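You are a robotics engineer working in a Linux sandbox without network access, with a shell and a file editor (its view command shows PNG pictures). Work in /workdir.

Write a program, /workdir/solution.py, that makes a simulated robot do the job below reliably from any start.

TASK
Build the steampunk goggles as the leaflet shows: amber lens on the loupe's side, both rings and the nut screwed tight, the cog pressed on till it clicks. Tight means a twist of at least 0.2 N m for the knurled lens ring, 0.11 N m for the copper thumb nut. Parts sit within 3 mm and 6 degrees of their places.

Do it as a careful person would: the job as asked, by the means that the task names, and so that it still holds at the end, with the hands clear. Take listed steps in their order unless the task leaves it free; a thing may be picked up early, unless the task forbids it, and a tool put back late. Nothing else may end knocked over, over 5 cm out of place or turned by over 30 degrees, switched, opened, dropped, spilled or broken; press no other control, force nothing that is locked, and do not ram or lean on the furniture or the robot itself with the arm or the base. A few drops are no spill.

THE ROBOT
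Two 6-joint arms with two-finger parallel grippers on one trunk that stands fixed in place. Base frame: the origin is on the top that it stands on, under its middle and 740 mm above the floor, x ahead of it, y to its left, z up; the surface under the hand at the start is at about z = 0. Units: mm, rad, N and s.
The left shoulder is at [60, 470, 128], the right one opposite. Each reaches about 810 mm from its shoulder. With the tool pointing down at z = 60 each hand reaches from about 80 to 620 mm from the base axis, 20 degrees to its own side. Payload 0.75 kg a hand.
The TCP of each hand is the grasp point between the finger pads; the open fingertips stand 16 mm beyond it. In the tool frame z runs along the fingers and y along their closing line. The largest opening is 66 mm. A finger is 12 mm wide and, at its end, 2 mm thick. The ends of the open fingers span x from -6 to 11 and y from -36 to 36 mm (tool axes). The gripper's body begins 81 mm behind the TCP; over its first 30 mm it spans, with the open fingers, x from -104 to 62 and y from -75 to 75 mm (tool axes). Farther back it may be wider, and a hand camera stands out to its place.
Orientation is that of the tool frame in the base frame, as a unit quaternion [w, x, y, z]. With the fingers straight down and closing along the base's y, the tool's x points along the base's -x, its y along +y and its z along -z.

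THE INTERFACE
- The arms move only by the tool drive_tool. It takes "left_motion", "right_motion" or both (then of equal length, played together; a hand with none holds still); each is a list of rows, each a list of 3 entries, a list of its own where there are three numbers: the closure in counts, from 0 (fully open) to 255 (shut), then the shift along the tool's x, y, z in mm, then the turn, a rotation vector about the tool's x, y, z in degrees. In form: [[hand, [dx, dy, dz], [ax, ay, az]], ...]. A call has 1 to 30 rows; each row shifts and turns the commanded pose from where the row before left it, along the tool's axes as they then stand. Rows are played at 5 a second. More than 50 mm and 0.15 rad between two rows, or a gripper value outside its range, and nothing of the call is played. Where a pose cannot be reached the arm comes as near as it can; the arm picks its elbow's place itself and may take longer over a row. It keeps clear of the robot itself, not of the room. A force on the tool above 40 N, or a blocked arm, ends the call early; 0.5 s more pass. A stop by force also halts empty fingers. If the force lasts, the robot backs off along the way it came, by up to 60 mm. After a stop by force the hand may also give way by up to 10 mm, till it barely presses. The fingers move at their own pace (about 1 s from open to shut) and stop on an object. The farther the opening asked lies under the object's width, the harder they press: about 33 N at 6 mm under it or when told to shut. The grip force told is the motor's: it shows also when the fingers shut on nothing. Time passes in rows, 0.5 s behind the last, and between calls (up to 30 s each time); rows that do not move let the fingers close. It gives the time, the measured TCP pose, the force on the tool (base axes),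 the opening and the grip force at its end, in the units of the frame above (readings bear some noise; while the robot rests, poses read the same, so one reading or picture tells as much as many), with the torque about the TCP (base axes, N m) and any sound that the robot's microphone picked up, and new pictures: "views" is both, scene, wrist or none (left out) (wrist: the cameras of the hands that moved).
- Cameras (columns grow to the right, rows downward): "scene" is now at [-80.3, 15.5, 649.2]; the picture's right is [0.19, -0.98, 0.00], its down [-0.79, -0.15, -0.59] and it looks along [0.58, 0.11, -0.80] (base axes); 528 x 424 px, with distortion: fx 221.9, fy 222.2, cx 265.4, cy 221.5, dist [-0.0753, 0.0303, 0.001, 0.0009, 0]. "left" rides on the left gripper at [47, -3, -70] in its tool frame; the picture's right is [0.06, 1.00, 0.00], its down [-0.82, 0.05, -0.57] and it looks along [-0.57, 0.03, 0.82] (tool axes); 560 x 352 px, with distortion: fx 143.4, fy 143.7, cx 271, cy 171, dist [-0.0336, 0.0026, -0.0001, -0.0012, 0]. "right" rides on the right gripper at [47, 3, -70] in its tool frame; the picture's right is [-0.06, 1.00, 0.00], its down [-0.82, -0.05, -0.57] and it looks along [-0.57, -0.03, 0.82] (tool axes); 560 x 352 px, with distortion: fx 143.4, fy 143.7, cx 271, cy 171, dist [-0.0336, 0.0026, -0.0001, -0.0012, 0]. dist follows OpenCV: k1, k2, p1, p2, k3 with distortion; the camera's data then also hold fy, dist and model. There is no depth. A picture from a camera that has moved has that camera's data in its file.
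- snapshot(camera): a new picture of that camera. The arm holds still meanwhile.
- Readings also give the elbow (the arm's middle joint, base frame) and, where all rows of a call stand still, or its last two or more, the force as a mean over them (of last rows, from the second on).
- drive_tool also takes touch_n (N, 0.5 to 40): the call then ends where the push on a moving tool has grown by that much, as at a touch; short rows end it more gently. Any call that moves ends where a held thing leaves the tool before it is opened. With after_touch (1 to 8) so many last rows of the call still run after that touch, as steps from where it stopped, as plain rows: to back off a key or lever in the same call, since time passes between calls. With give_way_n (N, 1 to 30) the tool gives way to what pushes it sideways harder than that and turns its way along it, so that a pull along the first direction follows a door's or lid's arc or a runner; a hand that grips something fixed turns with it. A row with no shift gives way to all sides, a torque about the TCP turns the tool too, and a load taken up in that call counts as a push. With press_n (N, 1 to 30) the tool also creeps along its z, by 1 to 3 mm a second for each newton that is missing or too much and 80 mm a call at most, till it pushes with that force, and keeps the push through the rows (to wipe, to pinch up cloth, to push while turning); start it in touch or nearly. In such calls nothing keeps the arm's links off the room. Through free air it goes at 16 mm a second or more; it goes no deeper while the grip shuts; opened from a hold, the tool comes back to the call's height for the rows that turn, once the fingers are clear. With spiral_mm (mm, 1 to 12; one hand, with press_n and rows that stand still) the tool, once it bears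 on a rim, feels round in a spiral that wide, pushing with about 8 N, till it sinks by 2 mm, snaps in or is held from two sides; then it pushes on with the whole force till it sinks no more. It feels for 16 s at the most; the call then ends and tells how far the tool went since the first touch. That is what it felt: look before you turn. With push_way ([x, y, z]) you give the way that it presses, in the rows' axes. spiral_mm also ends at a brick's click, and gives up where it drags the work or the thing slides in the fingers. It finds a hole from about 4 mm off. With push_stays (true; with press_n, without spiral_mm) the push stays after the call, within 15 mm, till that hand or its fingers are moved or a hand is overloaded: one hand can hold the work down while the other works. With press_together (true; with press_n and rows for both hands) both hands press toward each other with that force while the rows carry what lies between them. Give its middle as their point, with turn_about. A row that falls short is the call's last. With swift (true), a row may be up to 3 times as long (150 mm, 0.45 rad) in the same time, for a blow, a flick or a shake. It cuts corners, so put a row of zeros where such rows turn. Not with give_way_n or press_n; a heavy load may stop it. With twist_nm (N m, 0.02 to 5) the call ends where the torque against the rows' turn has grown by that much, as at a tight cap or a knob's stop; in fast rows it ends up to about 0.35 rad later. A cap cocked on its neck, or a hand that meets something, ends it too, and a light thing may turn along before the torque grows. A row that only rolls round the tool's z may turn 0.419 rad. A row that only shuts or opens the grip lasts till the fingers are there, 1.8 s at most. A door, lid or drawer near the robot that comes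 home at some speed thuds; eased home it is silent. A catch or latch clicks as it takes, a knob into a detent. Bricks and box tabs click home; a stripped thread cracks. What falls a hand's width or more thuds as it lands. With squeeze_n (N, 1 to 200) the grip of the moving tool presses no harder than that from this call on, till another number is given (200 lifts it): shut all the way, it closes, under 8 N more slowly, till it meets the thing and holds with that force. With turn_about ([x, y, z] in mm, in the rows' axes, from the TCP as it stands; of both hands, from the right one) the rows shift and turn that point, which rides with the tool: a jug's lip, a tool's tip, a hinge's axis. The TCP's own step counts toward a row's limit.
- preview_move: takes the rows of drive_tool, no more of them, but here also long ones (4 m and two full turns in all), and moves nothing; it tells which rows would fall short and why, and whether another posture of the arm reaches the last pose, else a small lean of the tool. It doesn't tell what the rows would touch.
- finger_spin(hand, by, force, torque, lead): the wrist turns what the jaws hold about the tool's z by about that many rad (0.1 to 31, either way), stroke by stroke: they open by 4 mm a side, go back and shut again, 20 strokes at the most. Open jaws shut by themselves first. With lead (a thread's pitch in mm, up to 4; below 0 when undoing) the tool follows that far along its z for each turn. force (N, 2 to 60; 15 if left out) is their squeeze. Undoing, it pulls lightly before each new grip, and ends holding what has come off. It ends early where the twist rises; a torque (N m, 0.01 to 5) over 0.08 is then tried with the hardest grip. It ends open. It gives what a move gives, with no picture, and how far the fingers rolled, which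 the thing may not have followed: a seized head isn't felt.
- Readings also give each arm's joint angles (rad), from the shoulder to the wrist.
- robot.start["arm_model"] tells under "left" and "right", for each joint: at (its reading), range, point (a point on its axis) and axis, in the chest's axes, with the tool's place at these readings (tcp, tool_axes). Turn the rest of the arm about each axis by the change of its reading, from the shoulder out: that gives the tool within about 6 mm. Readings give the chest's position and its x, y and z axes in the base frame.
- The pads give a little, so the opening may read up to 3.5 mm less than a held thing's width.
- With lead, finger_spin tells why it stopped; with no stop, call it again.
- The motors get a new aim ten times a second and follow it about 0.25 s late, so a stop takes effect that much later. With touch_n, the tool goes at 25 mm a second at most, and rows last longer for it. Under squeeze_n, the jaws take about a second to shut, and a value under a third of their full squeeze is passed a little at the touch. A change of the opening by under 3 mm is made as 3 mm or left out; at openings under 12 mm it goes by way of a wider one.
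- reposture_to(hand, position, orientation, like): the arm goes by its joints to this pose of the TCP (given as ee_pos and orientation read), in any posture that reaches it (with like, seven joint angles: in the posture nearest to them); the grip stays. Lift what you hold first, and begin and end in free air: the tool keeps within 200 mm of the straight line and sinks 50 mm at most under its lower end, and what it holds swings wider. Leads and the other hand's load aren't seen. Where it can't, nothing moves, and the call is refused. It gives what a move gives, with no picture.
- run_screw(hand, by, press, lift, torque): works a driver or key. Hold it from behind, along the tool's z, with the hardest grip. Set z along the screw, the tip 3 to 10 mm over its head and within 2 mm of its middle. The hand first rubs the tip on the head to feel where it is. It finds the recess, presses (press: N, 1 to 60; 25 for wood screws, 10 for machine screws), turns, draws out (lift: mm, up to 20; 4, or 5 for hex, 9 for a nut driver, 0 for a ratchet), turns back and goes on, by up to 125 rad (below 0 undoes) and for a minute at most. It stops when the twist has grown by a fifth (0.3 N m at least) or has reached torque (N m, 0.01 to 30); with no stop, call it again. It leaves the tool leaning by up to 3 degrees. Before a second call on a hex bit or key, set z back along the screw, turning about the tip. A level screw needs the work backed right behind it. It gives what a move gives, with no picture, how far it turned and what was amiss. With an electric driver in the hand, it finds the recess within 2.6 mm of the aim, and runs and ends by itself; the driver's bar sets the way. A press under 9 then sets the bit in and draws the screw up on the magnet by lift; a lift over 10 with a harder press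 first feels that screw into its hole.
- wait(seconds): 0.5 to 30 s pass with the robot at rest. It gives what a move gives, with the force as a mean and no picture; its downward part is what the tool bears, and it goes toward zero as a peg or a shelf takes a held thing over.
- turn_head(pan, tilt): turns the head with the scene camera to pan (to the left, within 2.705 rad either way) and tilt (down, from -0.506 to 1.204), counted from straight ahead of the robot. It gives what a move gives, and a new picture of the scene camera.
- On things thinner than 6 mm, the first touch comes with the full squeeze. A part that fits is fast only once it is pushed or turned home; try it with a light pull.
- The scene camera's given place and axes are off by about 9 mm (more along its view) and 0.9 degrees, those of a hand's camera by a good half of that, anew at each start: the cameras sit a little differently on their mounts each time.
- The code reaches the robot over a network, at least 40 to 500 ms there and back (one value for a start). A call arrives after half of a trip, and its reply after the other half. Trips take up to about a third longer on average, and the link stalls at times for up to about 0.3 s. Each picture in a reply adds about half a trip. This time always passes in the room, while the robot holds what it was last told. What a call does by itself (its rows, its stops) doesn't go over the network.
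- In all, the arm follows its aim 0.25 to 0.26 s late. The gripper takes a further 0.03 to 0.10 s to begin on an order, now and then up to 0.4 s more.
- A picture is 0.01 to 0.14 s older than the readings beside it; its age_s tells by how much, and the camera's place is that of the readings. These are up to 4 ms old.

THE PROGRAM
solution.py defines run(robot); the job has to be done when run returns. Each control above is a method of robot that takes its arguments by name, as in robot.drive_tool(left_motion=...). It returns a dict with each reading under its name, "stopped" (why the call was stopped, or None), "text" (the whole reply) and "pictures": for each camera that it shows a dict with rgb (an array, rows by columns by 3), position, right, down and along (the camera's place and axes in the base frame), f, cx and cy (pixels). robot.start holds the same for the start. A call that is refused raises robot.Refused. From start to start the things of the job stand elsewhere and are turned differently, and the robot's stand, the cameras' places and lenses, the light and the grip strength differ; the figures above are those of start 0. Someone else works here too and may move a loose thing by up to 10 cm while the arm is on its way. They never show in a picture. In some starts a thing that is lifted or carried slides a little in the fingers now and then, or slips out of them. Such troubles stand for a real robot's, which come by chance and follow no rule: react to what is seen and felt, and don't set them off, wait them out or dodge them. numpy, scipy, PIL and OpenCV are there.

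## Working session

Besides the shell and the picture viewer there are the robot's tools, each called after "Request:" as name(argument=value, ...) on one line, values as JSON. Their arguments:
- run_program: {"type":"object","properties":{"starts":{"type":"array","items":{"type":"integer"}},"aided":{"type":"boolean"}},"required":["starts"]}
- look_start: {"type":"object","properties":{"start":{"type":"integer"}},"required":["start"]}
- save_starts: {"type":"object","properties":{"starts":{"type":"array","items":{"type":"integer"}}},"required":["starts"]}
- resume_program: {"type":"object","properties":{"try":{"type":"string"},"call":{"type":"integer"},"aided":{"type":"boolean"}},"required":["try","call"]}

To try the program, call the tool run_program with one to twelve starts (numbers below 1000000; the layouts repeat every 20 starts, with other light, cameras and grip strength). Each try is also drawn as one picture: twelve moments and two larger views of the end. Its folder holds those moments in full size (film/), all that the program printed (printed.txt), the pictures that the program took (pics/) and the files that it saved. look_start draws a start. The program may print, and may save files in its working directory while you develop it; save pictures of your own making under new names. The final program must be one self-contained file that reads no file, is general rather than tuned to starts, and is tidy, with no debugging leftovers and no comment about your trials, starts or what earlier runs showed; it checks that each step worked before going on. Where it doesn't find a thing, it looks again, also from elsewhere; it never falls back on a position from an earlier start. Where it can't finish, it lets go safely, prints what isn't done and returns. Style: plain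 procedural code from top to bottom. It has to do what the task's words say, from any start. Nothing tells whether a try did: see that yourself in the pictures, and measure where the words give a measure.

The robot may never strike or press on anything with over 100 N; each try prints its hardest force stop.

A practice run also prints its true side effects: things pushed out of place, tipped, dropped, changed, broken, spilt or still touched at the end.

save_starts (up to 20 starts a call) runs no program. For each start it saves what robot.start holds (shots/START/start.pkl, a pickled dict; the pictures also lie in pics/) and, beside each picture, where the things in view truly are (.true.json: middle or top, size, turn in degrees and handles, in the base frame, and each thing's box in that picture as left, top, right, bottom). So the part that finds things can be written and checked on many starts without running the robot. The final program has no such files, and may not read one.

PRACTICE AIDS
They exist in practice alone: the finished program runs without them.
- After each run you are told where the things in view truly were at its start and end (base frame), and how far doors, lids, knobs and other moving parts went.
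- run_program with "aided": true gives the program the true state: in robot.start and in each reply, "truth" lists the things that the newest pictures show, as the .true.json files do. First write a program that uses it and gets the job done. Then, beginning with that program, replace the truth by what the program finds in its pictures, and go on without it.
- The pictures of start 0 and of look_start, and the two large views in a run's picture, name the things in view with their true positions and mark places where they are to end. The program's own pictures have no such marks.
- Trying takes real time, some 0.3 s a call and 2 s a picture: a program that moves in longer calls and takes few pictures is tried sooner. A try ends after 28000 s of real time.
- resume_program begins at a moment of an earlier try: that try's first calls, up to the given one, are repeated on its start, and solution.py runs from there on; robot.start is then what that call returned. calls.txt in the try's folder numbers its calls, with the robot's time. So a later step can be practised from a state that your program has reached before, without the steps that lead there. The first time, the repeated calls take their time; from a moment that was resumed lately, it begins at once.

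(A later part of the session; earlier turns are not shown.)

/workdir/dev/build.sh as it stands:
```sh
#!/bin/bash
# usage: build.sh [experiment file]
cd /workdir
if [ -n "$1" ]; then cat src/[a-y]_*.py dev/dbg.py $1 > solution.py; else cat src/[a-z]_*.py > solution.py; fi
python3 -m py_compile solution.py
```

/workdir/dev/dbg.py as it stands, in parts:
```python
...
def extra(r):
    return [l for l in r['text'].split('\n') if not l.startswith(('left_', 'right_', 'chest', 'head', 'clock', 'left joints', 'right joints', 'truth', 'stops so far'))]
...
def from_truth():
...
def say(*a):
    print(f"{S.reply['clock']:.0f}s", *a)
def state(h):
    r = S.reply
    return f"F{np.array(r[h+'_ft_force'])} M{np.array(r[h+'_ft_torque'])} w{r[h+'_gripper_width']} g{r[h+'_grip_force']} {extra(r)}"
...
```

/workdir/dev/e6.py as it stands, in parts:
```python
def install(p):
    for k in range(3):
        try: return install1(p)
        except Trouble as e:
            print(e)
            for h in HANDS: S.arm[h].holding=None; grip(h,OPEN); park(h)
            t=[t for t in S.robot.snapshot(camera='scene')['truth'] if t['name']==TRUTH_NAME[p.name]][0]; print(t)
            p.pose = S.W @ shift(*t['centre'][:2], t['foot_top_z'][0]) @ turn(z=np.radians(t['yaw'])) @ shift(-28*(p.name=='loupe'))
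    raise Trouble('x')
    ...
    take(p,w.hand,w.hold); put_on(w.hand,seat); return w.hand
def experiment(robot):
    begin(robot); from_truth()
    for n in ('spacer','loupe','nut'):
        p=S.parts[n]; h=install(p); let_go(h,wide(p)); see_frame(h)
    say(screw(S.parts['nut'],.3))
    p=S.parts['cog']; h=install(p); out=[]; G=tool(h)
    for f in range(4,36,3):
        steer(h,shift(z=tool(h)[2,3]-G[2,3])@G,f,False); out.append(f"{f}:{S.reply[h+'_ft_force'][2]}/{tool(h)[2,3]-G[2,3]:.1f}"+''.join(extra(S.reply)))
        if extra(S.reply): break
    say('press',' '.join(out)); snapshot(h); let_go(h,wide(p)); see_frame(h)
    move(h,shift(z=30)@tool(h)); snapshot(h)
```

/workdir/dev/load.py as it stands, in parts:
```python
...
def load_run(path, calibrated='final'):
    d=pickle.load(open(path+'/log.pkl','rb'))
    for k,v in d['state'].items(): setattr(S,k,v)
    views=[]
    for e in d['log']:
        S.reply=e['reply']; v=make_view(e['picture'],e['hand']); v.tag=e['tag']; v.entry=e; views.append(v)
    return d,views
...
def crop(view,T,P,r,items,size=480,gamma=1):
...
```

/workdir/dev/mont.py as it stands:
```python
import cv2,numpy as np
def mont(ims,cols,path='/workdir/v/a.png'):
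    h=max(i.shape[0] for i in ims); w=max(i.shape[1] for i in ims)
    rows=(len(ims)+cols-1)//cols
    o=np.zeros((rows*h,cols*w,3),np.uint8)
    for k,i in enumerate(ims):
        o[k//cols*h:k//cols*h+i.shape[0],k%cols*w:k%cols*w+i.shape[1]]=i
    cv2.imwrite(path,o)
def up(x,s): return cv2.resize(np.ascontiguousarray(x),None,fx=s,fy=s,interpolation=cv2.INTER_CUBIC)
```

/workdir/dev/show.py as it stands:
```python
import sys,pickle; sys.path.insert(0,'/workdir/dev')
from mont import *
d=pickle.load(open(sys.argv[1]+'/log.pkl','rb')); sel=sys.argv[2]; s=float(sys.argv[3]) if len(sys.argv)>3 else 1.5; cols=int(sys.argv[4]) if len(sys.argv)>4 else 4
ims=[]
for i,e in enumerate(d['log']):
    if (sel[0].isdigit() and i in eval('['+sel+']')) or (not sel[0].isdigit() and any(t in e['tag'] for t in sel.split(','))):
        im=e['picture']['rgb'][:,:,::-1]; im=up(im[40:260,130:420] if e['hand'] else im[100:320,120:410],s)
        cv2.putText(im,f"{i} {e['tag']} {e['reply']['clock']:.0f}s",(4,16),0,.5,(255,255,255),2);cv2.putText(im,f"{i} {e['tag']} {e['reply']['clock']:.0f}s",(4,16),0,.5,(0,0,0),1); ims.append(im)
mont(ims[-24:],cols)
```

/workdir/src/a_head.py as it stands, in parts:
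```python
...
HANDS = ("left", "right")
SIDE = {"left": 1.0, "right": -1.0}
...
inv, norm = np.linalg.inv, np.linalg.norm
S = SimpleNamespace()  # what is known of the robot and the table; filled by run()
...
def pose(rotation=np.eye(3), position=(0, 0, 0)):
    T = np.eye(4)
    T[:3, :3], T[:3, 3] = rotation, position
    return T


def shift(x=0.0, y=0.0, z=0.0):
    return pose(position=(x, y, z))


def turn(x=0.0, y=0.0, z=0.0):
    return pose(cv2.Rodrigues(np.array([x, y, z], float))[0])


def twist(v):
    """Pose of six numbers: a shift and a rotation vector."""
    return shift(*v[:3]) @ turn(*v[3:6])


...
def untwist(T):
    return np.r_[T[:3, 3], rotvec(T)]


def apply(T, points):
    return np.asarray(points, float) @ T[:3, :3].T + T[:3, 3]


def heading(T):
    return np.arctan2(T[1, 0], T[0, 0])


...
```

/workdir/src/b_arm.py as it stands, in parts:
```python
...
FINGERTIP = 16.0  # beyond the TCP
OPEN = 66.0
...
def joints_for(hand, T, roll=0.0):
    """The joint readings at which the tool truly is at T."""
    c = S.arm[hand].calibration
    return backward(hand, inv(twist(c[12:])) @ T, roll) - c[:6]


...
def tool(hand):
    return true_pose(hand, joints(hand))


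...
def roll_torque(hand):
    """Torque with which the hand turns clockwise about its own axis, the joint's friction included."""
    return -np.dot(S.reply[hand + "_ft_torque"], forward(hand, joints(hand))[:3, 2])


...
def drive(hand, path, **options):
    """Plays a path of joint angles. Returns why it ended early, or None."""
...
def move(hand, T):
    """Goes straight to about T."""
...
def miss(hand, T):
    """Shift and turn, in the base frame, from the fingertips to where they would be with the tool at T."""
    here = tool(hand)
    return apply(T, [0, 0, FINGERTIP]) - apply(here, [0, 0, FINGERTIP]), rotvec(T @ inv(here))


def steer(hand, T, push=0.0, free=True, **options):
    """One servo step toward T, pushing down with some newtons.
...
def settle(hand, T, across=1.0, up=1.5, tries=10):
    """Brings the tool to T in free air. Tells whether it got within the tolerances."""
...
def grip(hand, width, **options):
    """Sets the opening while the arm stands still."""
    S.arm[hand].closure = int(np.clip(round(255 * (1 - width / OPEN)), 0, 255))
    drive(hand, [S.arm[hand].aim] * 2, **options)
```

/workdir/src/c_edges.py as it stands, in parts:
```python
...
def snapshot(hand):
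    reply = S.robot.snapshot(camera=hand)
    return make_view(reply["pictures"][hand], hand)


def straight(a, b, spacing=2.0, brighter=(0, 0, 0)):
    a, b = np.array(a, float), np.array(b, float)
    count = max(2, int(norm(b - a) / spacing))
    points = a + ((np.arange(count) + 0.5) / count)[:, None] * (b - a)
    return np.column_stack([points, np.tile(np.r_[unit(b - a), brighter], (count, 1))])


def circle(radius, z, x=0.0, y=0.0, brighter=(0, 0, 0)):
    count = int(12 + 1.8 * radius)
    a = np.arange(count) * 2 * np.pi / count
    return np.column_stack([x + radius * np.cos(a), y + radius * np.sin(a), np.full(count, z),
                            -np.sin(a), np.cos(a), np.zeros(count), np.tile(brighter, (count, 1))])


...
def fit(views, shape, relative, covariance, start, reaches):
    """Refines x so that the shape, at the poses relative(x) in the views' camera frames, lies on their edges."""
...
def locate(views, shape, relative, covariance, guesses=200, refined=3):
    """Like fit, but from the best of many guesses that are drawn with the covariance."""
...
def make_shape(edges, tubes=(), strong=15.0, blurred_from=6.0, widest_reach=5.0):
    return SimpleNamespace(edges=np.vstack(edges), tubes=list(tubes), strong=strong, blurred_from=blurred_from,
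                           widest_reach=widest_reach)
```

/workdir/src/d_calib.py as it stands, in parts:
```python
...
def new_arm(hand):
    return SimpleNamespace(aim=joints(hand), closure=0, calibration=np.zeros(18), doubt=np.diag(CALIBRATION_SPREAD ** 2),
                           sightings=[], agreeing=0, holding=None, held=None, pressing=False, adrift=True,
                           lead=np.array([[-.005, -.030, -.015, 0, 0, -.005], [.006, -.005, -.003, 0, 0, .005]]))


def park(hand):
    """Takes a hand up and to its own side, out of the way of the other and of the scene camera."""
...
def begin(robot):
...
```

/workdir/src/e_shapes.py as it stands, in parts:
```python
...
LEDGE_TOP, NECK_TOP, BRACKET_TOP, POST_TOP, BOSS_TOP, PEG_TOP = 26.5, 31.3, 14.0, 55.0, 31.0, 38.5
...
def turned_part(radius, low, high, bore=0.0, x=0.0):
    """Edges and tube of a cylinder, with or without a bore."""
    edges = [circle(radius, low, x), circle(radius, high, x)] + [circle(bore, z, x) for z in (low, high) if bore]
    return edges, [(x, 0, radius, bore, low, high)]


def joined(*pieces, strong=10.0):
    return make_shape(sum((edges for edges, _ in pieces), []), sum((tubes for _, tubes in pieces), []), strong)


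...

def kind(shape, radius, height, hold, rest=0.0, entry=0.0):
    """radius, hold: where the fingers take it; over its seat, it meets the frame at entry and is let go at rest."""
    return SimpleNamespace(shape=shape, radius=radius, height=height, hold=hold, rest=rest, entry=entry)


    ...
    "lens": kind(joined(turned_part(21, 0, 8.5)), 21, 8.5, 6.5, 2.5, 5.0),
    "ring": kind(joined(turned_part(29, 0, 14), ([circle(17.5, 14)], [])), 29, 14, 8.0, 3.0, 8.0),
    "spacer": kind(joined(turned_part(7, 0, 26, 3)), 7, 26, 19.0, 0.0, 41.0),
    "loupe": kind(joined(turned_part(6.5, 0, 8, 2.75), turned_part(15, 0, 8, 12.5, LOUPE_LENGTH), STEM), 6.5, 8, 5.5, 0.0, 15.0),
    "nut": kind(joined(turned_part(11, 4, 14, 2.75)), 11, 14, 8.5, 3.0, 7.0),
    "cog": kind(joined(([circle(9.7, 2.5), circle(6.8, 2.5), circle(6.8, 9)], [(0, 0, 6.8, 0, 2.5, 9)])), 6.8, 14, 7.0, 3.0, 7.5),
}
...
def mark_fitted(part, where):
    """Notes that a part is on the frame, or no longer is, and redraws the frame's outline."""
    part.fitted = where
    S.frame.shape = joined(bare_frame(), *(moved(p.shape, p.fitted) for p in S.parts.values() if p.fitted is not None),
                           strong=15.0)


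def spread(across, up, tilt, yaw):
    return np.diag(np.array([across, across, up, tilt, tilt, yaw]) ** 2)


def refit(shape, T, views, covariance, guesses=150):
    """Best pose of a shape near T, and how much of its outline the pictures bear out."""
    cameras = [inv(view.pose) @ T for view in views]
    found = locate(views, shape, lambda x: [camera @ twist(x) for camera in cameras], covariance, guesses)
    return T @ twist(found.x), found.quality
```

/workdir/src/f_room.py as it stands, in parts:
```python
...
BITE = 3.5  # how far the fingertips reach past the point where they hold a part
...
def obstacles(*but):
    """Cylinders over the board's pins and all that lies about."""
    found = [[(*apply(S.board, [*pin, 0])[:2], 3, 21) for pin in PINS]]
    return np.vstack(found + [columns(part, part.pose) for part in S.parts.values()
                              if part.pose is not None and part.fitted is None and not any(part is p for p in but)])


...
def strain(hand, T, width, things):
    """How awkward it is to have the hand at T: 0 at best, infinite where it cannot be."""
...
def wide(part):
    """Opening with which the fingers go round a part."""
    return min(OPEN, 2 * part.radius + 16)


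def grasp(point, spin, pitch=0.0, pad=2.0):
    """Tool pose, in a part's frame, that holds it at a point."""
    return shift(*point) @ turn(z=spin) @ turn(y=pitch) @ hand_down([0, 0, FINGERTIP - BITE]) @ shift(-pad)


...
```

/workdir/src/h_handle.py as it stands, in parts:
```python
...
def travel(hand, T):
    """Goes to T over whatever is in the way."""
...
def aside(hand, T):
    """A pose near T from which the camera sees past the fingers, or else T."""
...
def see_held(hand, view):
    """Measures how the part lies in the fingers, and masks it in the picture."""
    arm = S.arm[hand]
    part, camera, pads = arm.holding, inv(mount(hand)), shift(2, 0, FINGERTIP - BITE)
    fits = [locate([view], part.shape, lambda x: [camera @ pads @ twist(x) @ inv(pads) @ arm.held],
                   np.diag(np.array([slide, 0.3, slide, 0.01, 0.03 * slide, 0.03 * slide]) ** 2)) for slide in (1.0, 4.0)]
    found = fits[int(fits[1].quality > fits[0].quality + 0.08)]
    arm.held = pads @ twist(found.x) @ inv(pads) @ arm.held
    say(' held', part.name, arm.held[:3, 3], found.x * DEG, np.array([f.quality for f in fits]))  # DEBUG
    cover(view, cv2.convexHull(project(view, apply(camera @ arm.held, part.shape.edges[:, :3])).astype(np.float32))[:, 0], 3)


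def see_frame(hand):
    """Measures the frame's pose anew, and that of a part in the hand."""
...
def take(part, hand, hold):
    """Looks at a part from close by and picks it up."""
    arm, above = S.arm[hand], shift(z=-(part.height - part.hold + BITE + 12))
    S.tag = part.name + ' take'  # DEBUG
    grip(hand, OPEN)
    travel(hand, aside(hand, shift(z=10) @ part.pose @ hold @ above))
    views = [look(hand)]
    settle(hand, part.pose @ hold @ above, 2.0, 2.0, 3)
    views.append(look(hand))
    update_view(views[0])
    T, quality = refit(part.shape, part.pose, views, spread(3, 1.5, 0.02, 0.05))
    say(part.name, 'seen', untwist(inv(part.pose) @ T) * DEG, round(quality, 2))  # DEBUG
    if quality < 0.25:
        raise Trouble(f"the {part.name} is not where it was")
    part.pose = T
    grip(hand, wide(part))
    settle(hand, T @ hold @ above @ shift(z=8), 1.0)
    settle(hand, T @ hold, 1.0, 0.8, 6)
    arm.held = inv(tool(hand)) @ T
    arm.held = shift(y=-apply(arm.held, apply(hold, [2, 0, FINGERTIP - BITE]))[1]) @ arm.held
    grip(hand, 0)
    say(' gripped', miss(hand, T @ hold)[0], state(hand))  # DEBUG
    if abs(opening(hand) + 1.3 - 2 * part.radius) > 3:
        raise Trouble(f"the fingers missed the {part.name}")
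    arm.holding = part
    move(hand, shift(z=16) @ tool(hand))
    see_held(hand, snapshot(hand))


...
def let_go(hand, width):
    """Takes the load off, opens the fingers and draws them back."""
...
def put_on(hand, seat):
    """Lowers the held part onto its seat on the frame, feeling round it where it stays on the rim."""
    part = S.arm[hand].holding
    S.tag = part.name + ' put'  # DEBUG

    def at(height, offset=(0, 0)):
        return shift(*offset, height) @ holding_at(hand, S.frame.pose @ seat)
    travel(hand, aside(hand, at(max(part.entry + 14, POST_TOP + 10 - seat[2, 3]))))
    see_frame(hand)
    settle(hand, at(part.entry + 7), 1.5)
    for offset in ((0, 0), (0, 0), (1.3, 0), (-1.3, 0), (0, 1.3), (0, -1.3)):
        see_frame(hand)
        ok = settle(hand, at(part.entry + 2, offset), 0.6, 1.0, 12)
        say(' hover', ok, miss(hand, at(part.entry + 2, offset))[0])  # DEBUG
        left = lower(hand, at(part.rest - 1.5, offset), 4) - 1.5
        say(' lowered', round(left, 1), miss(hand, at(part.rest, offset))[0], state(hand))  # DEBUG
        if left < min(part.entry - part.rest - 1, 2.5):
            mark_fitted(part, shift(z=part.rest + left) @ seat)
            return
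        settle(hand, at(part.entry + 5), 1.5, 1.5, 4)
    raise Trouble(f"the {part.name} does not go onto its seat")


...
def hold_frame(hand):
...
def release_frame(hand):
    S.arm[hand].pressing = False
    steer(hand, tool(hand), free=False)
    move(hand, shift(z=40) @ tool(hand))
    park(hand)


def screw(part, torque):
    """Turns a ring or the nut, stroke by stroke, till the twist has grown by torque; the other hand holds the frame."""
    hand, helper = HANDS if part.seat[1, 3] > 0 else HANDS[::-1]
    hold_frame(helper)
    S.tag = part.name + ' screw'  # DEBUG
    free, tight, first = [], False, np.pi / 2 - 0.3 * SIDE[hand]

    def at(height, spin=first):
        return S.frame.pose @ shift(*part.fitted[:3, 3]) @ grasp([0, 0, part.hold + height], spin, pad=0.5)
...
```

View /workdir/v/a.png

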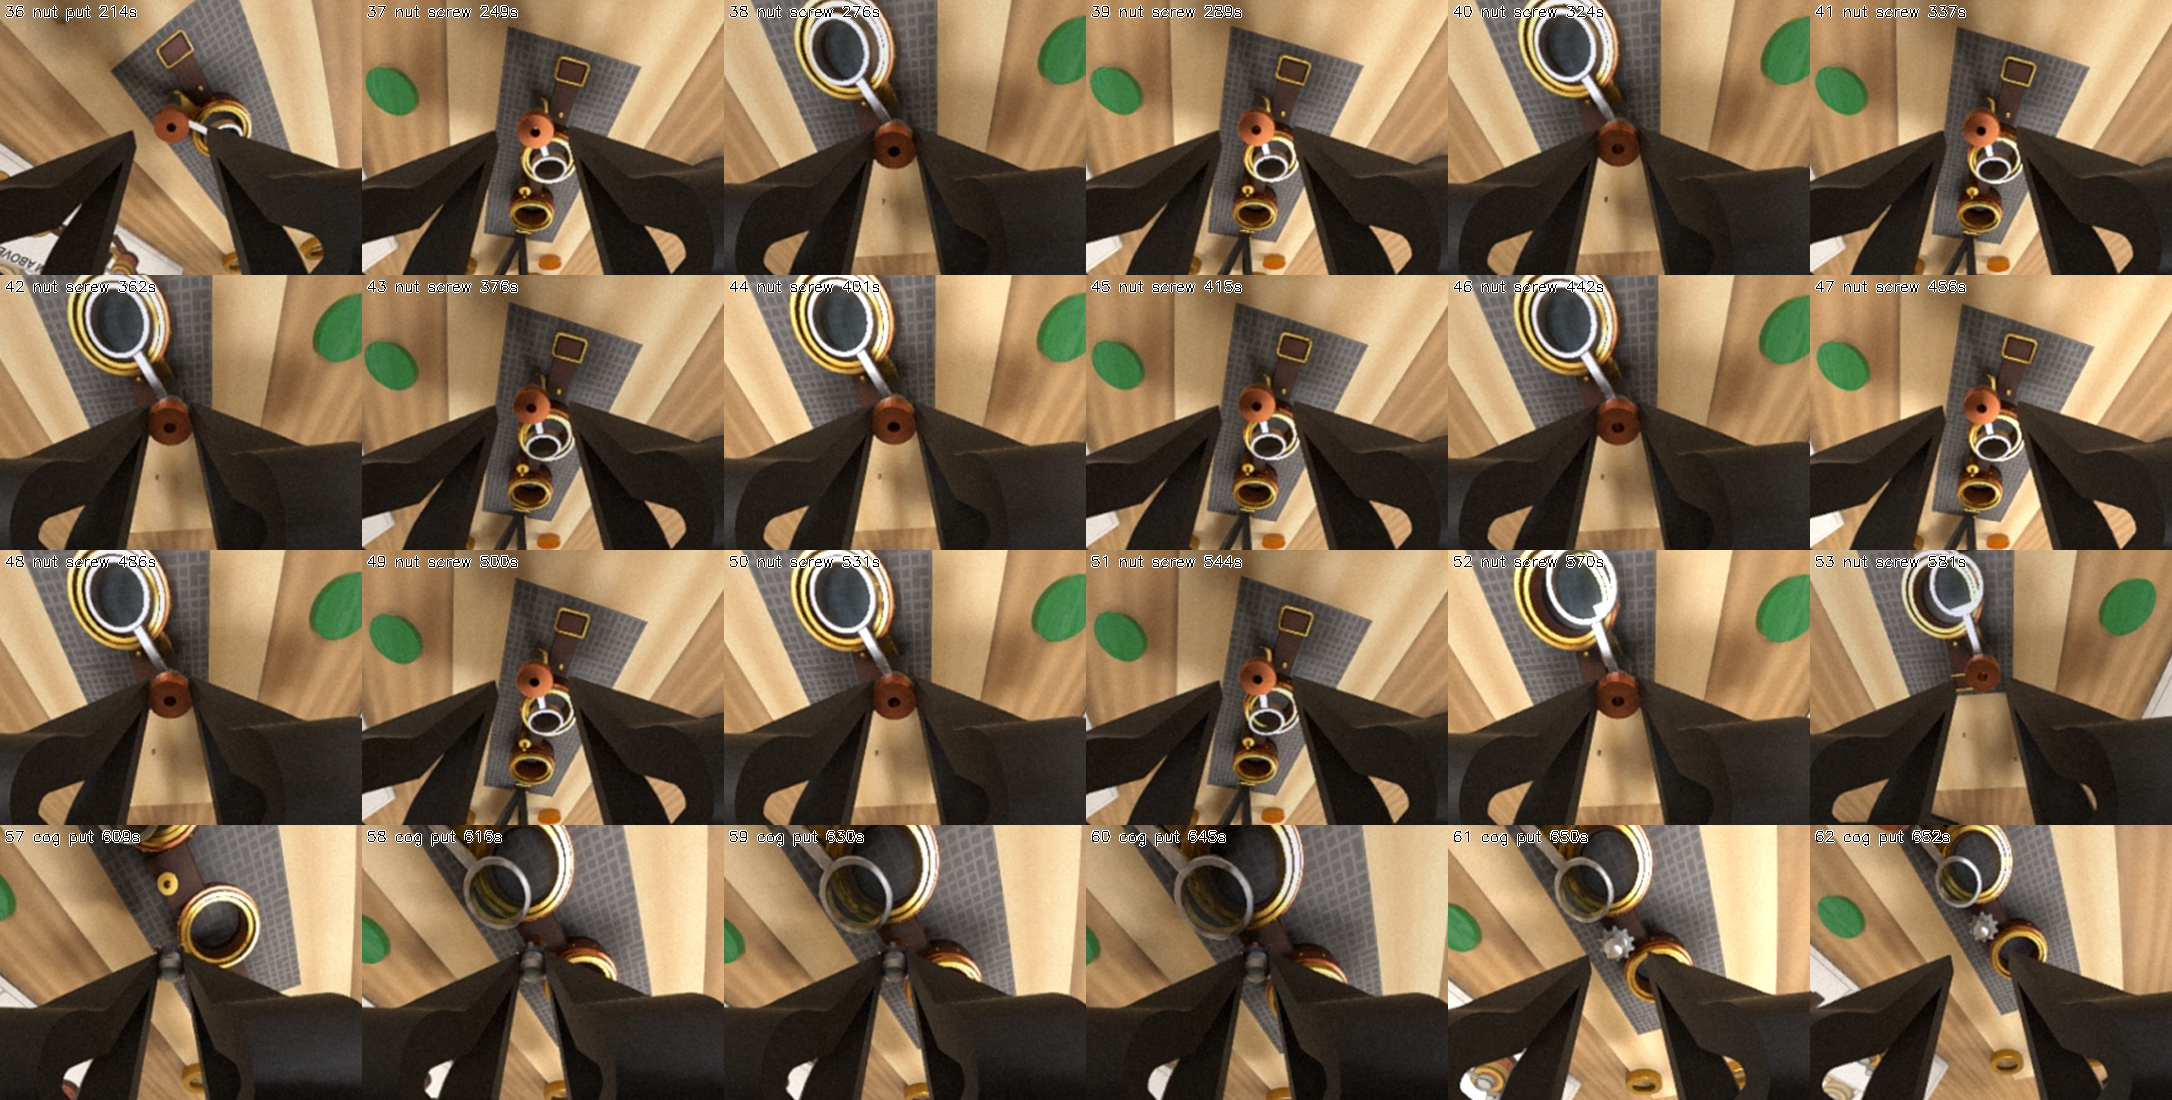

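```bash
cd /workdir; python3 - <<'EOF'
s=open('/workdir/src/h_handle.py').read()
a=s.index('def screw(')
s=s[:a]+'''def roll_to(hand, T):
    """Turns the last joint alone to where it will be at T."""
    drive(hand, [np.r_[S.arm[hand].aim[:5], joints_for(hand, T)[5]]])


def screw(part, torque):
    """Turns a ring or the nut, stroke by stroke, till the twist has grown by torque; the other hand holds the frame."""
    hand, helper = HANDS if part.seat[1, 3] > 0 else HANDS[::-1]
    hold_frame(helper)
    S.tag = part.name + ' screw'  # DEBUG
    twists, tight, turned = [], False, 0

    def at(height, spin):
        return S.frame.pose @ shift(*part.fitted[:3, 3]) @ grasp([0, 0, part.hold + height], spin, pad=0)
    middle = -SIDE[hand] * joints_for(hand, at(0, 0))[5]
    things = obstacles()
    first = min(middle + np.arange(2.75, 1.5, -0.2),
                key=lambda spin: strain(hand, at(0, spin), wide(part), things) - spin)
    for stroke in range(12):
        grip(hand, wide(part))
        if stroke:
            roll_to(hand, at(0, first))
        else:
            travel(hand, at(part.height + 6, first))
        see_frame(hand)
        settle(hand, at(part.height, first), 1.0, 2.0)
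        settle(hand, at(0, first), 0.8, 0.8, 6)
        grip(hand, 0)
        say(' regrip', miss(hand, at(0, first))[0], state(hand))  # DEBUG
        start, spin, out = tool(hand)[2, 3], first, []
        while spin > middle - 2.4 and not tight:
            grown = twists[-1] - np.median(twists) if len(twists) > 3 else 0
            step = (0.8 if turned < S.fast else 0.25) if grown < 0.07 else 0.08
            step = min(step, spin - middle + 2.75)
            spin -= step; turned += step
            T = at(0, spin)
            steer(hand, shift(z=tool(hand)[2, 3] - T[2, 3]) @ T, 3, free=False)
            twists.append(roll_torque(hand))
            tight = len(twists) > 4 and twists[-1] - np.median(twists) > torque
            out.append(f"{turned:.1f}:{twists[-1]:.2f}" + ''.join(extra(S.reply)))  # DEBUG
            if part.kind == 'nut' and turned > 22: out[-1] += loupe_angle(hand)
        say(' stroke', ' '.join(out), miss(hand, at(0, spin))[0])  # DEBUG
        mark_fitted(part, part.seat if tight else shift(z=max(part.rest - turned * part.pitch / 6.28, 0)) @ part.seat)
        let_go(hand, 2 * part.radius + 5)
        if tight:
            break
    release_frame(helper)
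    see_frame(hand)
    return tight
'''
open('/workdir/src/h_handle.py','w').write(s)
s=open('/workdir/src/e_shapes.py').read()
s=s.replace("rest=0.0, entry=0.0):","rest=0.0, entry=0.0, pitch=0.0):").replace("rest=rest, entry=entry)","rest=rest, entry=entry, pitch=pitch)")
s=s.replace("29, 14, 8.0, 3.0, 8.0)","29, 14, 8.0, 3.0, 8.0, 2.0)").replace("11, 14, 8.5, 3.0, 7.0)","11, 14, 8.5, 4.0, 7.0, 0.8)")
open('/workdir/src/e_shapes.py','w').write(s)
s=open('/workdir/dev/e6.py').read()
a=s.index('def experiment')
open('/workdir/dev/e8.py','w').write(s[:a]+'''
def loupe_angle(h):
    v=snapshot(h); p=S.parts['loupe']; T0=S.frame.pose@p.seat
    T,q=refit(p.shape,T0,[v],spread(1,1,.01,.2),300)
    return f"/{np.degrees(heading(inv(T0)@T)):.0f}({q:.1f})"
def experiment(robot):
    begin(robot); from_truth()
    for n in ('amber lens','first ring','spacer','loupe','nut'):
        p=S.parts[n]; h=install(p); let_go(h,2*p.radius+8); see_frame(h)
        if n=='first ring': S.fast=6; say(screw(p,.4))
    S.fast=22; say(screw(S.parts['nut'],.3))
    h='right'; move(h,shift(z=30)@tool(h)); snapshot(h)
''')
EOF
dev/build.sh dev/e8.py
```

```text
(no output)
```

Request:
run_program(starts=[22], aided=true)

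```text
start 22: the program ran to its end; ended at 214 s after 166 calls; force stops 0; side effects: none; picture: runs/020_start22/film.png
truly, at the start (base frame, mm): goggle frame middle [220.0, 25.0, 38.0], turned -90.0 degrees; green goggle lens middle [371.0, -33.0, 5.0], turned -80.0 degrees; amber goggle lens middle [154.0, 209.0, 14.0], turned -122.0 degrees; black loupe spacer middle [283.0, -33.0, 22.0], turned -137.0 degrees; swing loupe middle [181.0, -205.0, 13.0], turned -88.0 degrees; knurled lens ring middle [308.0, 256.0, 16.0], turned 18.0 degrees; knurled lens ring middle [170.0, 290.0, 16.0], turned -90.0 degrees; copper thumb nut middle [338.0, -208.0, 7.0], turned 179.0 degrees; silver brow cog middle [128.0, -192.0, 16.0], turned 21.0 degrees; goggles leaflet middle [524.0, 38.0, 133.0], turned -88.0 degrees; goggles project board middle [220.0, 25.0, 11.0], turned -90.0 degrees
truly, at the end (base frame, mm): goggle frame middle [212.0, 47.0, 38.0], turned -93.0 degrees; green goggle lens middle [371.0, -33.0, 5.0], turned -80.0 degrees; amber goggle lens middle [209.0, 7.0, 41.0], turned -124.0 degrees; black loupe spacer middle [283.0, -33.0, 22.0], turned -139.0 degrees; swing loupe middle [181.0, -204.0, 13.0], turned -88.0 degrees; knurled lens ring middle [243.0, 19.0, 37.0], turned -166.0 degrees; knurled lens ring middle [170.0, 291.0, 16.0], turned -90.0 degrees; copper thumb nut middle [338.0, -208.0, 7.0], turned 179.0 degrees; silver brow cog middle [128.0, -191.0, 16.0], turned 21.0 degrees; ball of twine middle [545.0, -655.0, 35.0], turned 90.0 degrees; tall glass middle [546.0, 704.0, 75.0], turned 90.0 degrees
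eft 0.12 yaw [-41.56 -79.67] 0.0
118s first ring seen [ 0.82 -0.68 -1.34 -1.3  -0.53  0.  ] 0.48
126s  gripped [-0.1   0.19 -0.07] F[-0.2 -0.3  2.3] M[-0.01 -0.11 -0.01] w56.0 g32.8 []
127s  held first ring [ 1.23 -0.12 20.89] [-1.08 -0.12  0.33  0.07  0.19 -0.02] [0.41 0.42]
135s  held first ring [ 2.5   0.04 19.75] [ 1.28  0.15 -1.14 -0.07 -0.04 -0.06] [0.61 0.6 ]
135s  frame [ 0.1  -0.12 -0.64  0.01 -0.07 -0.37] 0.66
149s  held first ring [ 0.73 -0.08 18.76] [-1.22 -0.11 -1.    0.03 -4.4  -0.01] [0.52 0.6 ]
149s  frame [-0.64  2.3  -0.11 -0.02 -0.01  0.19] 0.08
149s  frame [  0.01 -12.74  -0.36   0.02   0.     2.29] 0.09
the frame is not where it was
{'name': 'knurled lens ring', 'centre': [220.0, -16.0, 57.0], 'size': [58.0, 58.0, 14.0], 'yaw': -20.0, 'tilt': 10, 'foot_top_z': [43.0, 71.0]}
157s plan first ring right 0.12 yaw [70.44 69.96] 0.0
164s first ring seen [ 0.65  0.39  3.35  1.58 -0.86  0.  ] 0.41
172s  gripped [ 0.33 -0.36 -0.58] F[1.1 4.3 0. ] M[ 0.02 -0.09 -0.02] w57.3 g33.0 []
173s  held first ring [ 1.62 -0.39 19.97] [-0.89 -0.36 -0.27  0.06 -0.62 -0.12] [0.36 0.42]
176s  held first ring [ 2.21 -0.31 15.95] [-0.48  0.14 -4.    0.43  8.4  -4.43] [0.33 0.44]
176s  frame [-2.07 -0.86 -0.67 -0.05 -0.03 -0.6 ] 0.07
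176s  frame [-14.19   8.08  -0.32  -0.03   0.01   3.09] 0.13
the frame is not where it was
{'name': 'knurled lens ring', 'centre': [295.0, 10.0, 17.0], 'size': [58.0, 58.0, 14.0], 'yaw': 180.0, 'tilt': 179, 'foot_top_z': [9.0, 25.0]}
185s plan first ring right 0.13 yaw [75.44 74.96] 0.0
192s first ring seen [ 0.    1.27 -0.3   1.44 -0.87  0.  ] 0.33
200s  gripped [2.12 0.45 2.38] F[-5.2 -7.3  2.4] M[0.18 0.03 0.  ] w56.0 g32.6 []
201s  held first ring [ 0.61 -0.19 20.28] [-1.15 -0.18  0.42  0.13 -0.36  0.03] [0.36 0.39]
205s  held first ring [ 0.75 -0.45 19.91] [ 0.13 -0.22 -0.37  0.24  0.09  0.19] [0.39 0.45]
205s  frame [0.74 2.29 0.56 0.03 0.02 0.15] 0.08
205s  frame [-3.9  10.07 -1.11 -0.14 -0.   -3.19] 0.12
the frame is not where it was
{'name': 'knurled lens ring', 'centre': [243.0, 19.0, 37.0], 'size': [58.0, 58.0, 14.0], 'yaw': -166.0, 'tilt': 125, 'foot_top_z': [7.0, 68.0]}
Traceback (most recent call last):
  File "solution.py", line 1124, in run
    experiment(robot)
    ~~~~~~~~~~^^^^^^^
  File "solution.py", line 1151, in experiment
    p=S.parts[n]; h=install(p); let_go(h,2*p.radius+8); see_frame(h)
                    ~~~~~~~^^^
  File "solution.py", line 1137, in install
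    raise Trouble('x')
<run_path>.Trouble: x
```

```bash
cd /workdir; head -14 runs/020*/printed.txt | cut -c1-200; awk '{print substr($0,1,230)}' runs/020*/calls.txt | sed -n '100,118p'; python3 dev/show.py runs/020_start22 'amber lens put,first ring put' 1.5 4
```

```text
65s plan amber lens left 0.88 yaw [-76.56 -74.56] 0.0
72s amber lens seen [ 0.11 -0.04  0.28 -0.2   0.42  0.  ] 0.84
78s  gripped [-0.18 -0.02 -0.09] F[-1.3 -1.6  3.7] M[ 0.08 -0.08 -0.02] w40.3 g32.6 []
79s  held amber lens [ 1.88  0.13 19.22] [-0.95  0.13 -0.27 -0.01 -0.24  0.06] [0.82 0.81]
86s  held amber lens [ 1.81  0.16 19.29] [ 0.    0.03  0.07 -0.03 -0.62 -0.  ] [0.73 0.73]
86s  frame [-0.16  0.34 -0.26 -0.01 -0.02 -0.05] 0.61
91s  held amber lens [ 0.69  0.34 19.83] [  0.55   0.17   0.8   -0.02 -14.36  -0.56] [0.7  0.87]
91s  frame [ 0.34 -0.11 -0.18 -0.03 -0.02 -0.08] 0.48
98s  hover True [ 0.18 -0.31  0.96]
105s  lowered -0.9 [ 0.37 -0.96  0.87] F[-3.5  7.4  8.9] M[-0.1  -0.1   0.07] w40.3 g32.9 []
110s  frame [-0.21  0.33 -0.4  -0.06  0.03  0.01] 0.49
110s plan first ring left 0.12 yaw [-41.56 -79.67] 0.0
118s first ring seen [ 0.82 -0.68 -1.34 -1.3  -0.53  0.  ] 0.48
126s  gripped [-0.1   0.19 -0.07] F[-0.2 -0.3  2.3] M[-0.01 -0.11 -0.01] w56.0 g32.8 []
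100 134.6 s drive_tool
101 134.7 s snapshot
102 136.3 s drive_tool
103 137.6 s drive_tool
104 138.8 s drive_tool
105 140.1 s drive_tool
106 141.4 s drive_tool
107 142.6 s drive_tool
108 143.9 s drive_tool
109 145.1 s drive_tool
110 146.4 s drive_tool
111 147.6 s drive_tool
112 148.9 s drive_tool
113 149.0 s snapshot
114 150.6 s drive_tool
115 151.7 s drive_tool
116 155.2 s drive_tool
117 156.2 s drive_tool
118 157.1 s drive_tool
```

View /workdir/v/a.png

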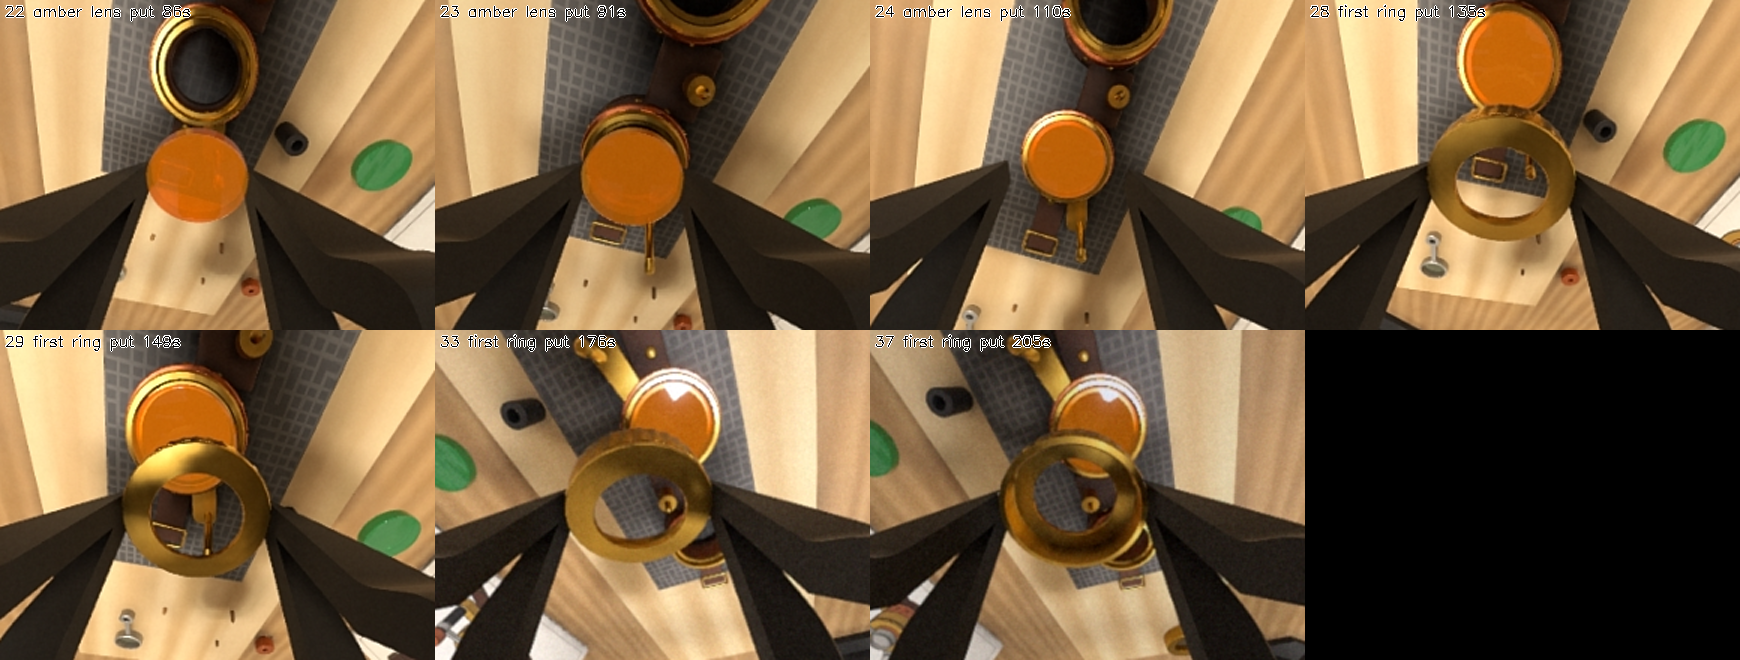

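```bash
cd /workdir; cat > /tmp/l.py <<'EOF'
exec(open('/workdir/dev/load.py').read())
ims=[]
d,V=load_run('runs/020_start22'); p=S.parts['first ring']
T=S.W@shift(308,256,9); vs=[v for v in V if 'first ring take' in v.tag][:3]
T,q=refit(p.shape,T,vs[:2],spread(2,.1,.002,.03)); print(q)
ims+=[crop(v,T,[0,0,7],38,[(p.shape,T)],480) for v in vs[:2]]
ims+=[crop(V[37],V[37].tool,[2,0,12],38,[],480),crop(V[31],V[31].tool,[2,0,30],45,[],480)]
d,V=load_run('runs/019_start22'); p=S.parts['cog']
T=S.W@shift(129,-191,9); vs=[v for v in V if 'cog take' in v.tag]
T,q=refit(p.shape,T,vs[:2],spread(2,.1,.002,.03)); print(q)
ims+=[crop(v,T,[0,0,7],17,[(p.shape,T)],480) for v in vs[:2]]
ims+=[crop(v,v.tool,[2,0,12],17,[],480) for v in (vs[2],V[58])]
mont(ims,4)
EOF
python3 /tmp/l.py
```

```text
0.42036342159497403
0.473037050901768
```

View /workdir/v/a.png

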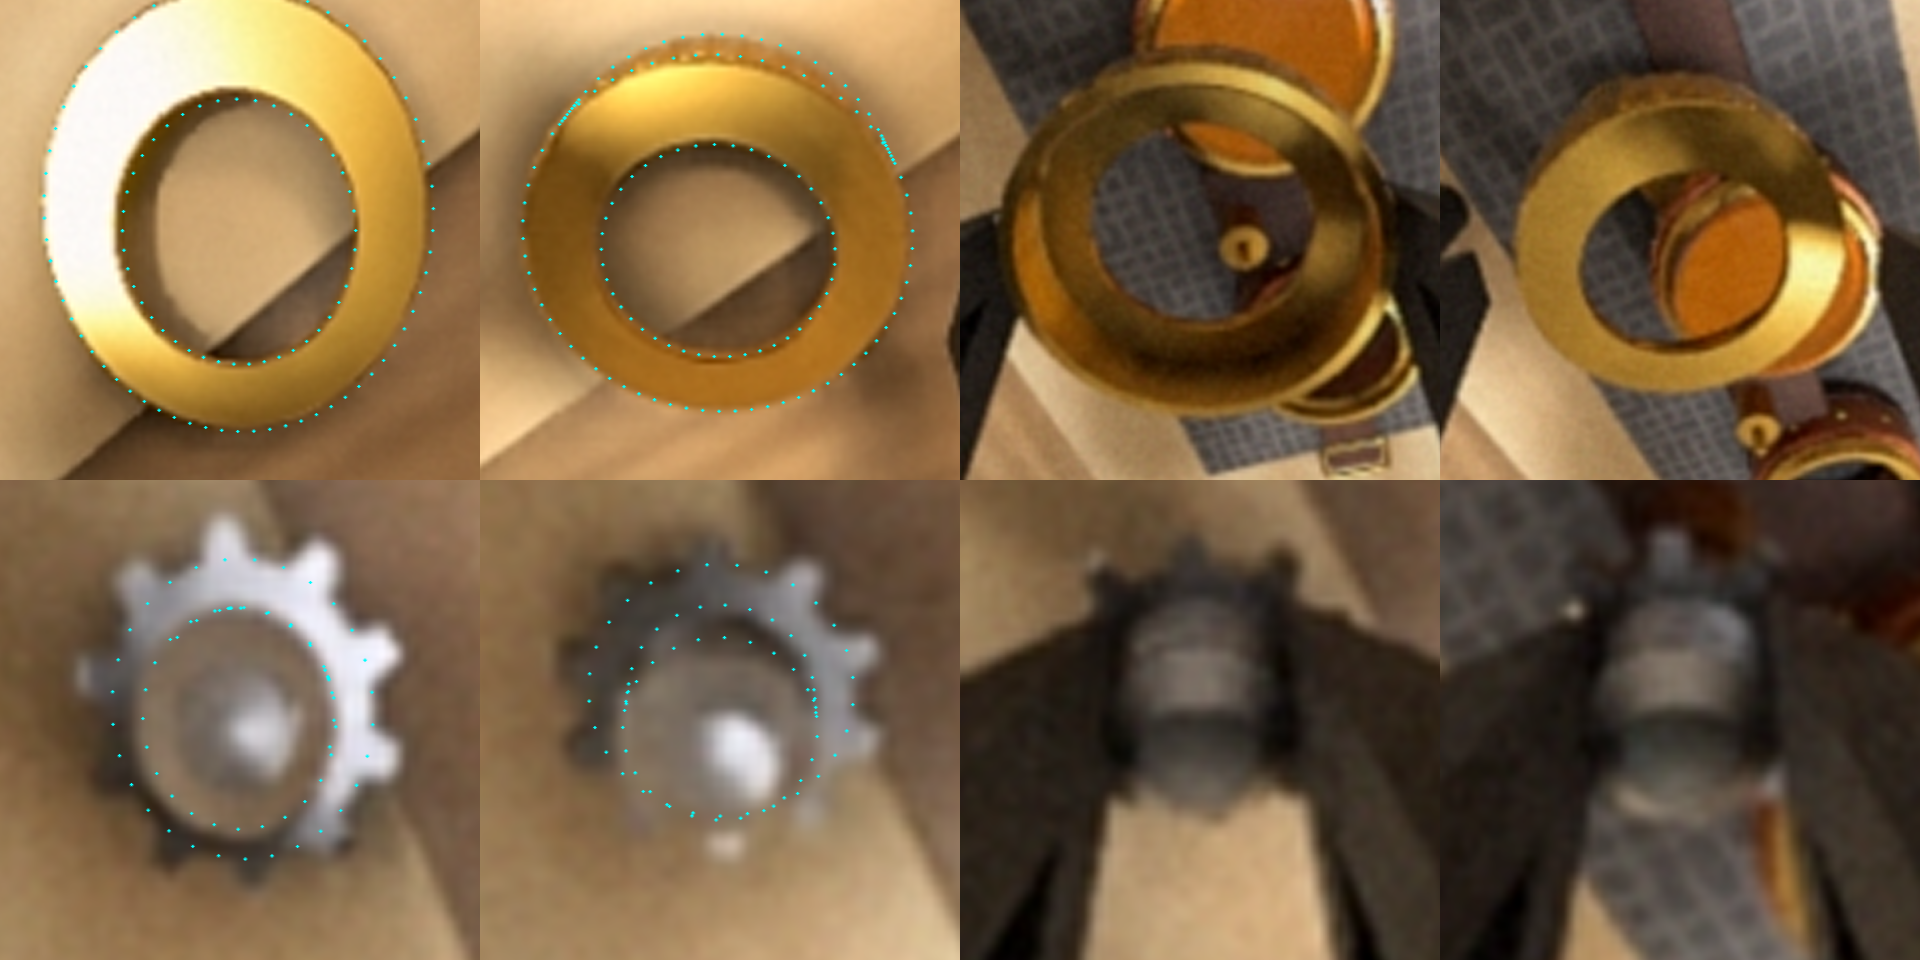

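```bash
cd /workdir; cat > /tmp/l.py <<'EOF'
exec(open('/workdir/dev/load.py').read())
sets={}
for r in sorted(glob.glob('runs/01[2-9]*')+glob.glob('runs/020*')):
    try: d,V=load_run(r)
    except Exception as e: continue
    if not hasattr(S,'W') or not d['truth']: continue
    for name,tn in (('first ring','knurled'),('amber lens','amber'),('spacer','spacer'),('nut','nut'),('cog','cog')):
        vs=[v for v in V if v.tag in (name+' take',name+' look')][:2]
        t=[t for t in d['truth'] if tn in t['name']][0]
        if len(vs)==2 and not(name=='spacer' and '018' in r): sets.setdefault(name,[]).append((S.W@shift(*t['centre'][:2],t['foot_top_z'][0]),vs))
print({k:len(v) for k,v in sets.items()})
def teeth(root,tip,z,a,b):
    e=[]
    for k in range(12):
        R=turn(z=k*np.pi/6); P=apply(R,[[root,-a,z],[tip,-b,z],[tip,b,z],[root,a,z]]); nx=apply(R@turn(z=np.pi/6),[root,-a,z])
        for u,v in zip(P,list(P[1:])+[nx]): e.append(straight(u,v,5).mean(0,keepdims=True))
    return e
M={'first ring':(lambda r,z,ri,rk,zk:make_shape([circle(r,z),circle(ri,z),circle(rk,zk)],[(0,0,r,0,0,z)],10),[28.3,14.5,18,29,0]),
 'amber lens':(lambda r,z:joined(turned_part(r,0,z)),[21,8.5]),
 'spacer':(lambda r,z,b:joined(turned_part(r,0,z,b)),[7,26,3]),
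 'nut':(lambda r,z,lo,b:joined(turned_part(r,lo,z,b)),[11,14,4,2.75]),
 'cog':(lambda root,tip,z,a,b,r,zt:make_shape(teeth(root,tip,z,a,b)+[circle(r,z),circle(r,zt)],[(0,0,r,0,z,zt)],10),[8.7,11,2.5,1.4,.8,6.8,10.5])}
for name,(mk,b) in M.items():
    Ts=[refit(mk(*b),T,vs,spread(1.5,.05,.002,.15),300)[0] for T,vs in sets[name]]
    def Q(b):
        sh=mk(*b); q=[]
        for T,(_,vs) in zip(Ts,sets[name]):
            c=[inv(v.pose)@T for v in vs]; q.append(fit(vs,sh,lambda x:[k@twist(x) for k in c],spread(1,.05,.002,.05),np.zeros(6),(2,1.5)).quality)
        return np.mean(q)
    q0=Q(b)
    for it in range(2):
        for k in range(len(b)):
            ds=np.array([-2,-1,0,1,2])*(.4 if it==0 else .2); qs=[Q(b[:k]+[b[k]+x]+b[k+1:]) for x in ds]; b[k]=round(float(b[k]+ds[int(np.argmax(qs))]),2)
    print(name,round(q0,2),round(Q(b),2),b,[untwist(inv(T)@refit(mk(*b),T,vs,spread(1.5,1.5,.002,.05))[0])[2].round(1) for T,(_,vs) in zip(Ts,sets[name])])
EOF
time python3 /tmp/l.py
```

```text
{'spacer': 3, 'first ring': 3, 'amber lens': 3, 'nut': 1, 'cog': 1}
first ring 0.6 0.65 [28.1, 14.9, 18.0, 28.2, -0.6] [np.float64(-0.1), np.float64(-0.0), np.float64(0.0)]
amber lens 0.78 0.78 [21.0, 8.7] [np.float64(-0.4), np.float64(0.0), np.float64(-0.0)]
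spacer 0.68 0.77 [6.8, 27.2, 3.4] [np.float64(0.4), np.float64(0.1), np.float64(0.4)]
nut 0.5 0.66 [10.4, 15.2, 5.2, 2.95] [np.float64(0.2)]
cog 0.45 0.54 [7.5, 12.0, 3.3, 1.2, 1.8, 7.2, 10.9] [np.float64(0.2)]
real	0m6.115s
user	0m4.877s
sys	0m1.330s
```

```bash
cd /workdir; python3 - <<'EOF'
s=open('/workdir/src/e_shapes.py').read()
s=s.replace('''def kind(''','''def cog_wheel():
    corners = np.vstack([apply(turn(z=k * np.pi / 6), [[8.4, -1.4, 2.7], [11.2, -1, 2.7], [11.2, 1, 2.7], [8.4, 1.4, 2.7]])
                         for k in range(12)])
    teeth = [straight(a, b, 5).mean(axis=0, keepdims=True) for a, b in zip(corners, np.roll(corners, -1, axis=0))]
    return teeth + [circle(7, 2.7), circle(7, 10.3)], [(0, 0, 7, 0, 2.7, 10.3)]


def kind(''')
s=s.replace('joined(turned_part(29, 0, 14), ([circle(17.5, 14)], []))','joined(turned_part(28.2, 0, 14.4), ([circle(18, 14.4)], []))')
s=s.replace('turned_part(7, 0, 26, 3)','turned_part(6.9, 0, 26.3, 3.2)').replace('turned_part(11, 4, 14, 2.75)','turned_part(10.5, 4.3, 14.3, 2.9)')
s=s.replace('joined(([circle(9.7, 2.5), circle(6.8, 2.5), circle(6.8, 9)], [(0, 0, 6.8, 0, 2.5, 9)])), 6.8, 14, 7.0, 3.0, 7.5','joined(cog_wheel()), 7, 14, 7.5, 3.0, 7.5')
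open('/workdir/src/e_shapes.py','w').write(s)
s=open('/workdir/src/h_handle.py').read()
a=s.index('    fits = [locate'); b=s.index('    say(\' held\'')
s=s[:a]+'''    still, slid = (locate([view], part.shape, lambda x: [camera @ pads @ twist(x) @ inv(pads) @ arm.gripped],
                          np.diag(np.square(doubt))) for doubt in ([1.2, 0.3, 0.15, 0.01, 0.02, 0.03], [3, 0.3, 3, 0.01, 0.2, 0.1]))
    found = slid if slid.quality > still.quality + 0.08 else still
    arm.held = pads @ twist(found.x) @ inv(pads) @ arm.gripped
    if found is slid:
        arm.gripped = arm.held
'''+s[b:]
s=s.replace("np.array([f.quality for f in fits])","np.array([still.quality, slid.quality])")
s=s.replace('''    arm.held = inv(tool(hand)) @ T
    arm.held = shift(y=-apply(arm.held, apply(hold, [2, 0, FINGERTIP - BITE]))[1]) @ arm.held
''','''    arm.gripped = inv(tool(hand)) @ T
    arm.gripped = shift(y=-apply(arm.gripped @ hold, [2, 0, FINGERTIP - BITE])[1]) @ arm.gripped
''')
s=s.replace("spread(3, 1.5, 0.02, 0.05))","spread(3, 0.8, 0.02, 0.15 if part.kind == 'cog' else 0.05))")
s=s.replace('''    travel(hand, aside(hand, at(max(part.entry + 14, POST_TOP + 10 - seat[2, 3]))))
    see_frame(hand)
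''','''    clear = max(part.entry + 14, POST_TOP + 12 - seat[2, 3])
    travel(hand, aside(hand, at(clear)))
    see_frame(hand)
    move(hand, at(clear))
''')
open('/workdir/src/h_handle.py','w').write(s)
s=open('/workdir/src/d_calib.py').read()
s=s.replace("held=None,","gripped=None, held=None,")
open('/workdir/src/d_calib.py','w').write(s)
s=open('/workdir/dev/e8.py').read()
s=s.replace("            for h in HANDS: S.arm[h].holding=None; grip(h,OPEN); park(h)","            if any(a.holding for a in S.arm.values()) and 'left the tool' not in str(e): raise\n            for h in HANDS: S.arm[h].holding=None; grip(h,OPEN); park(h)")
open('/workdir/dev/e8.py','w').write(s)
EOF
dev/build.sh dev/e8.py
```

```text
(no output)
```

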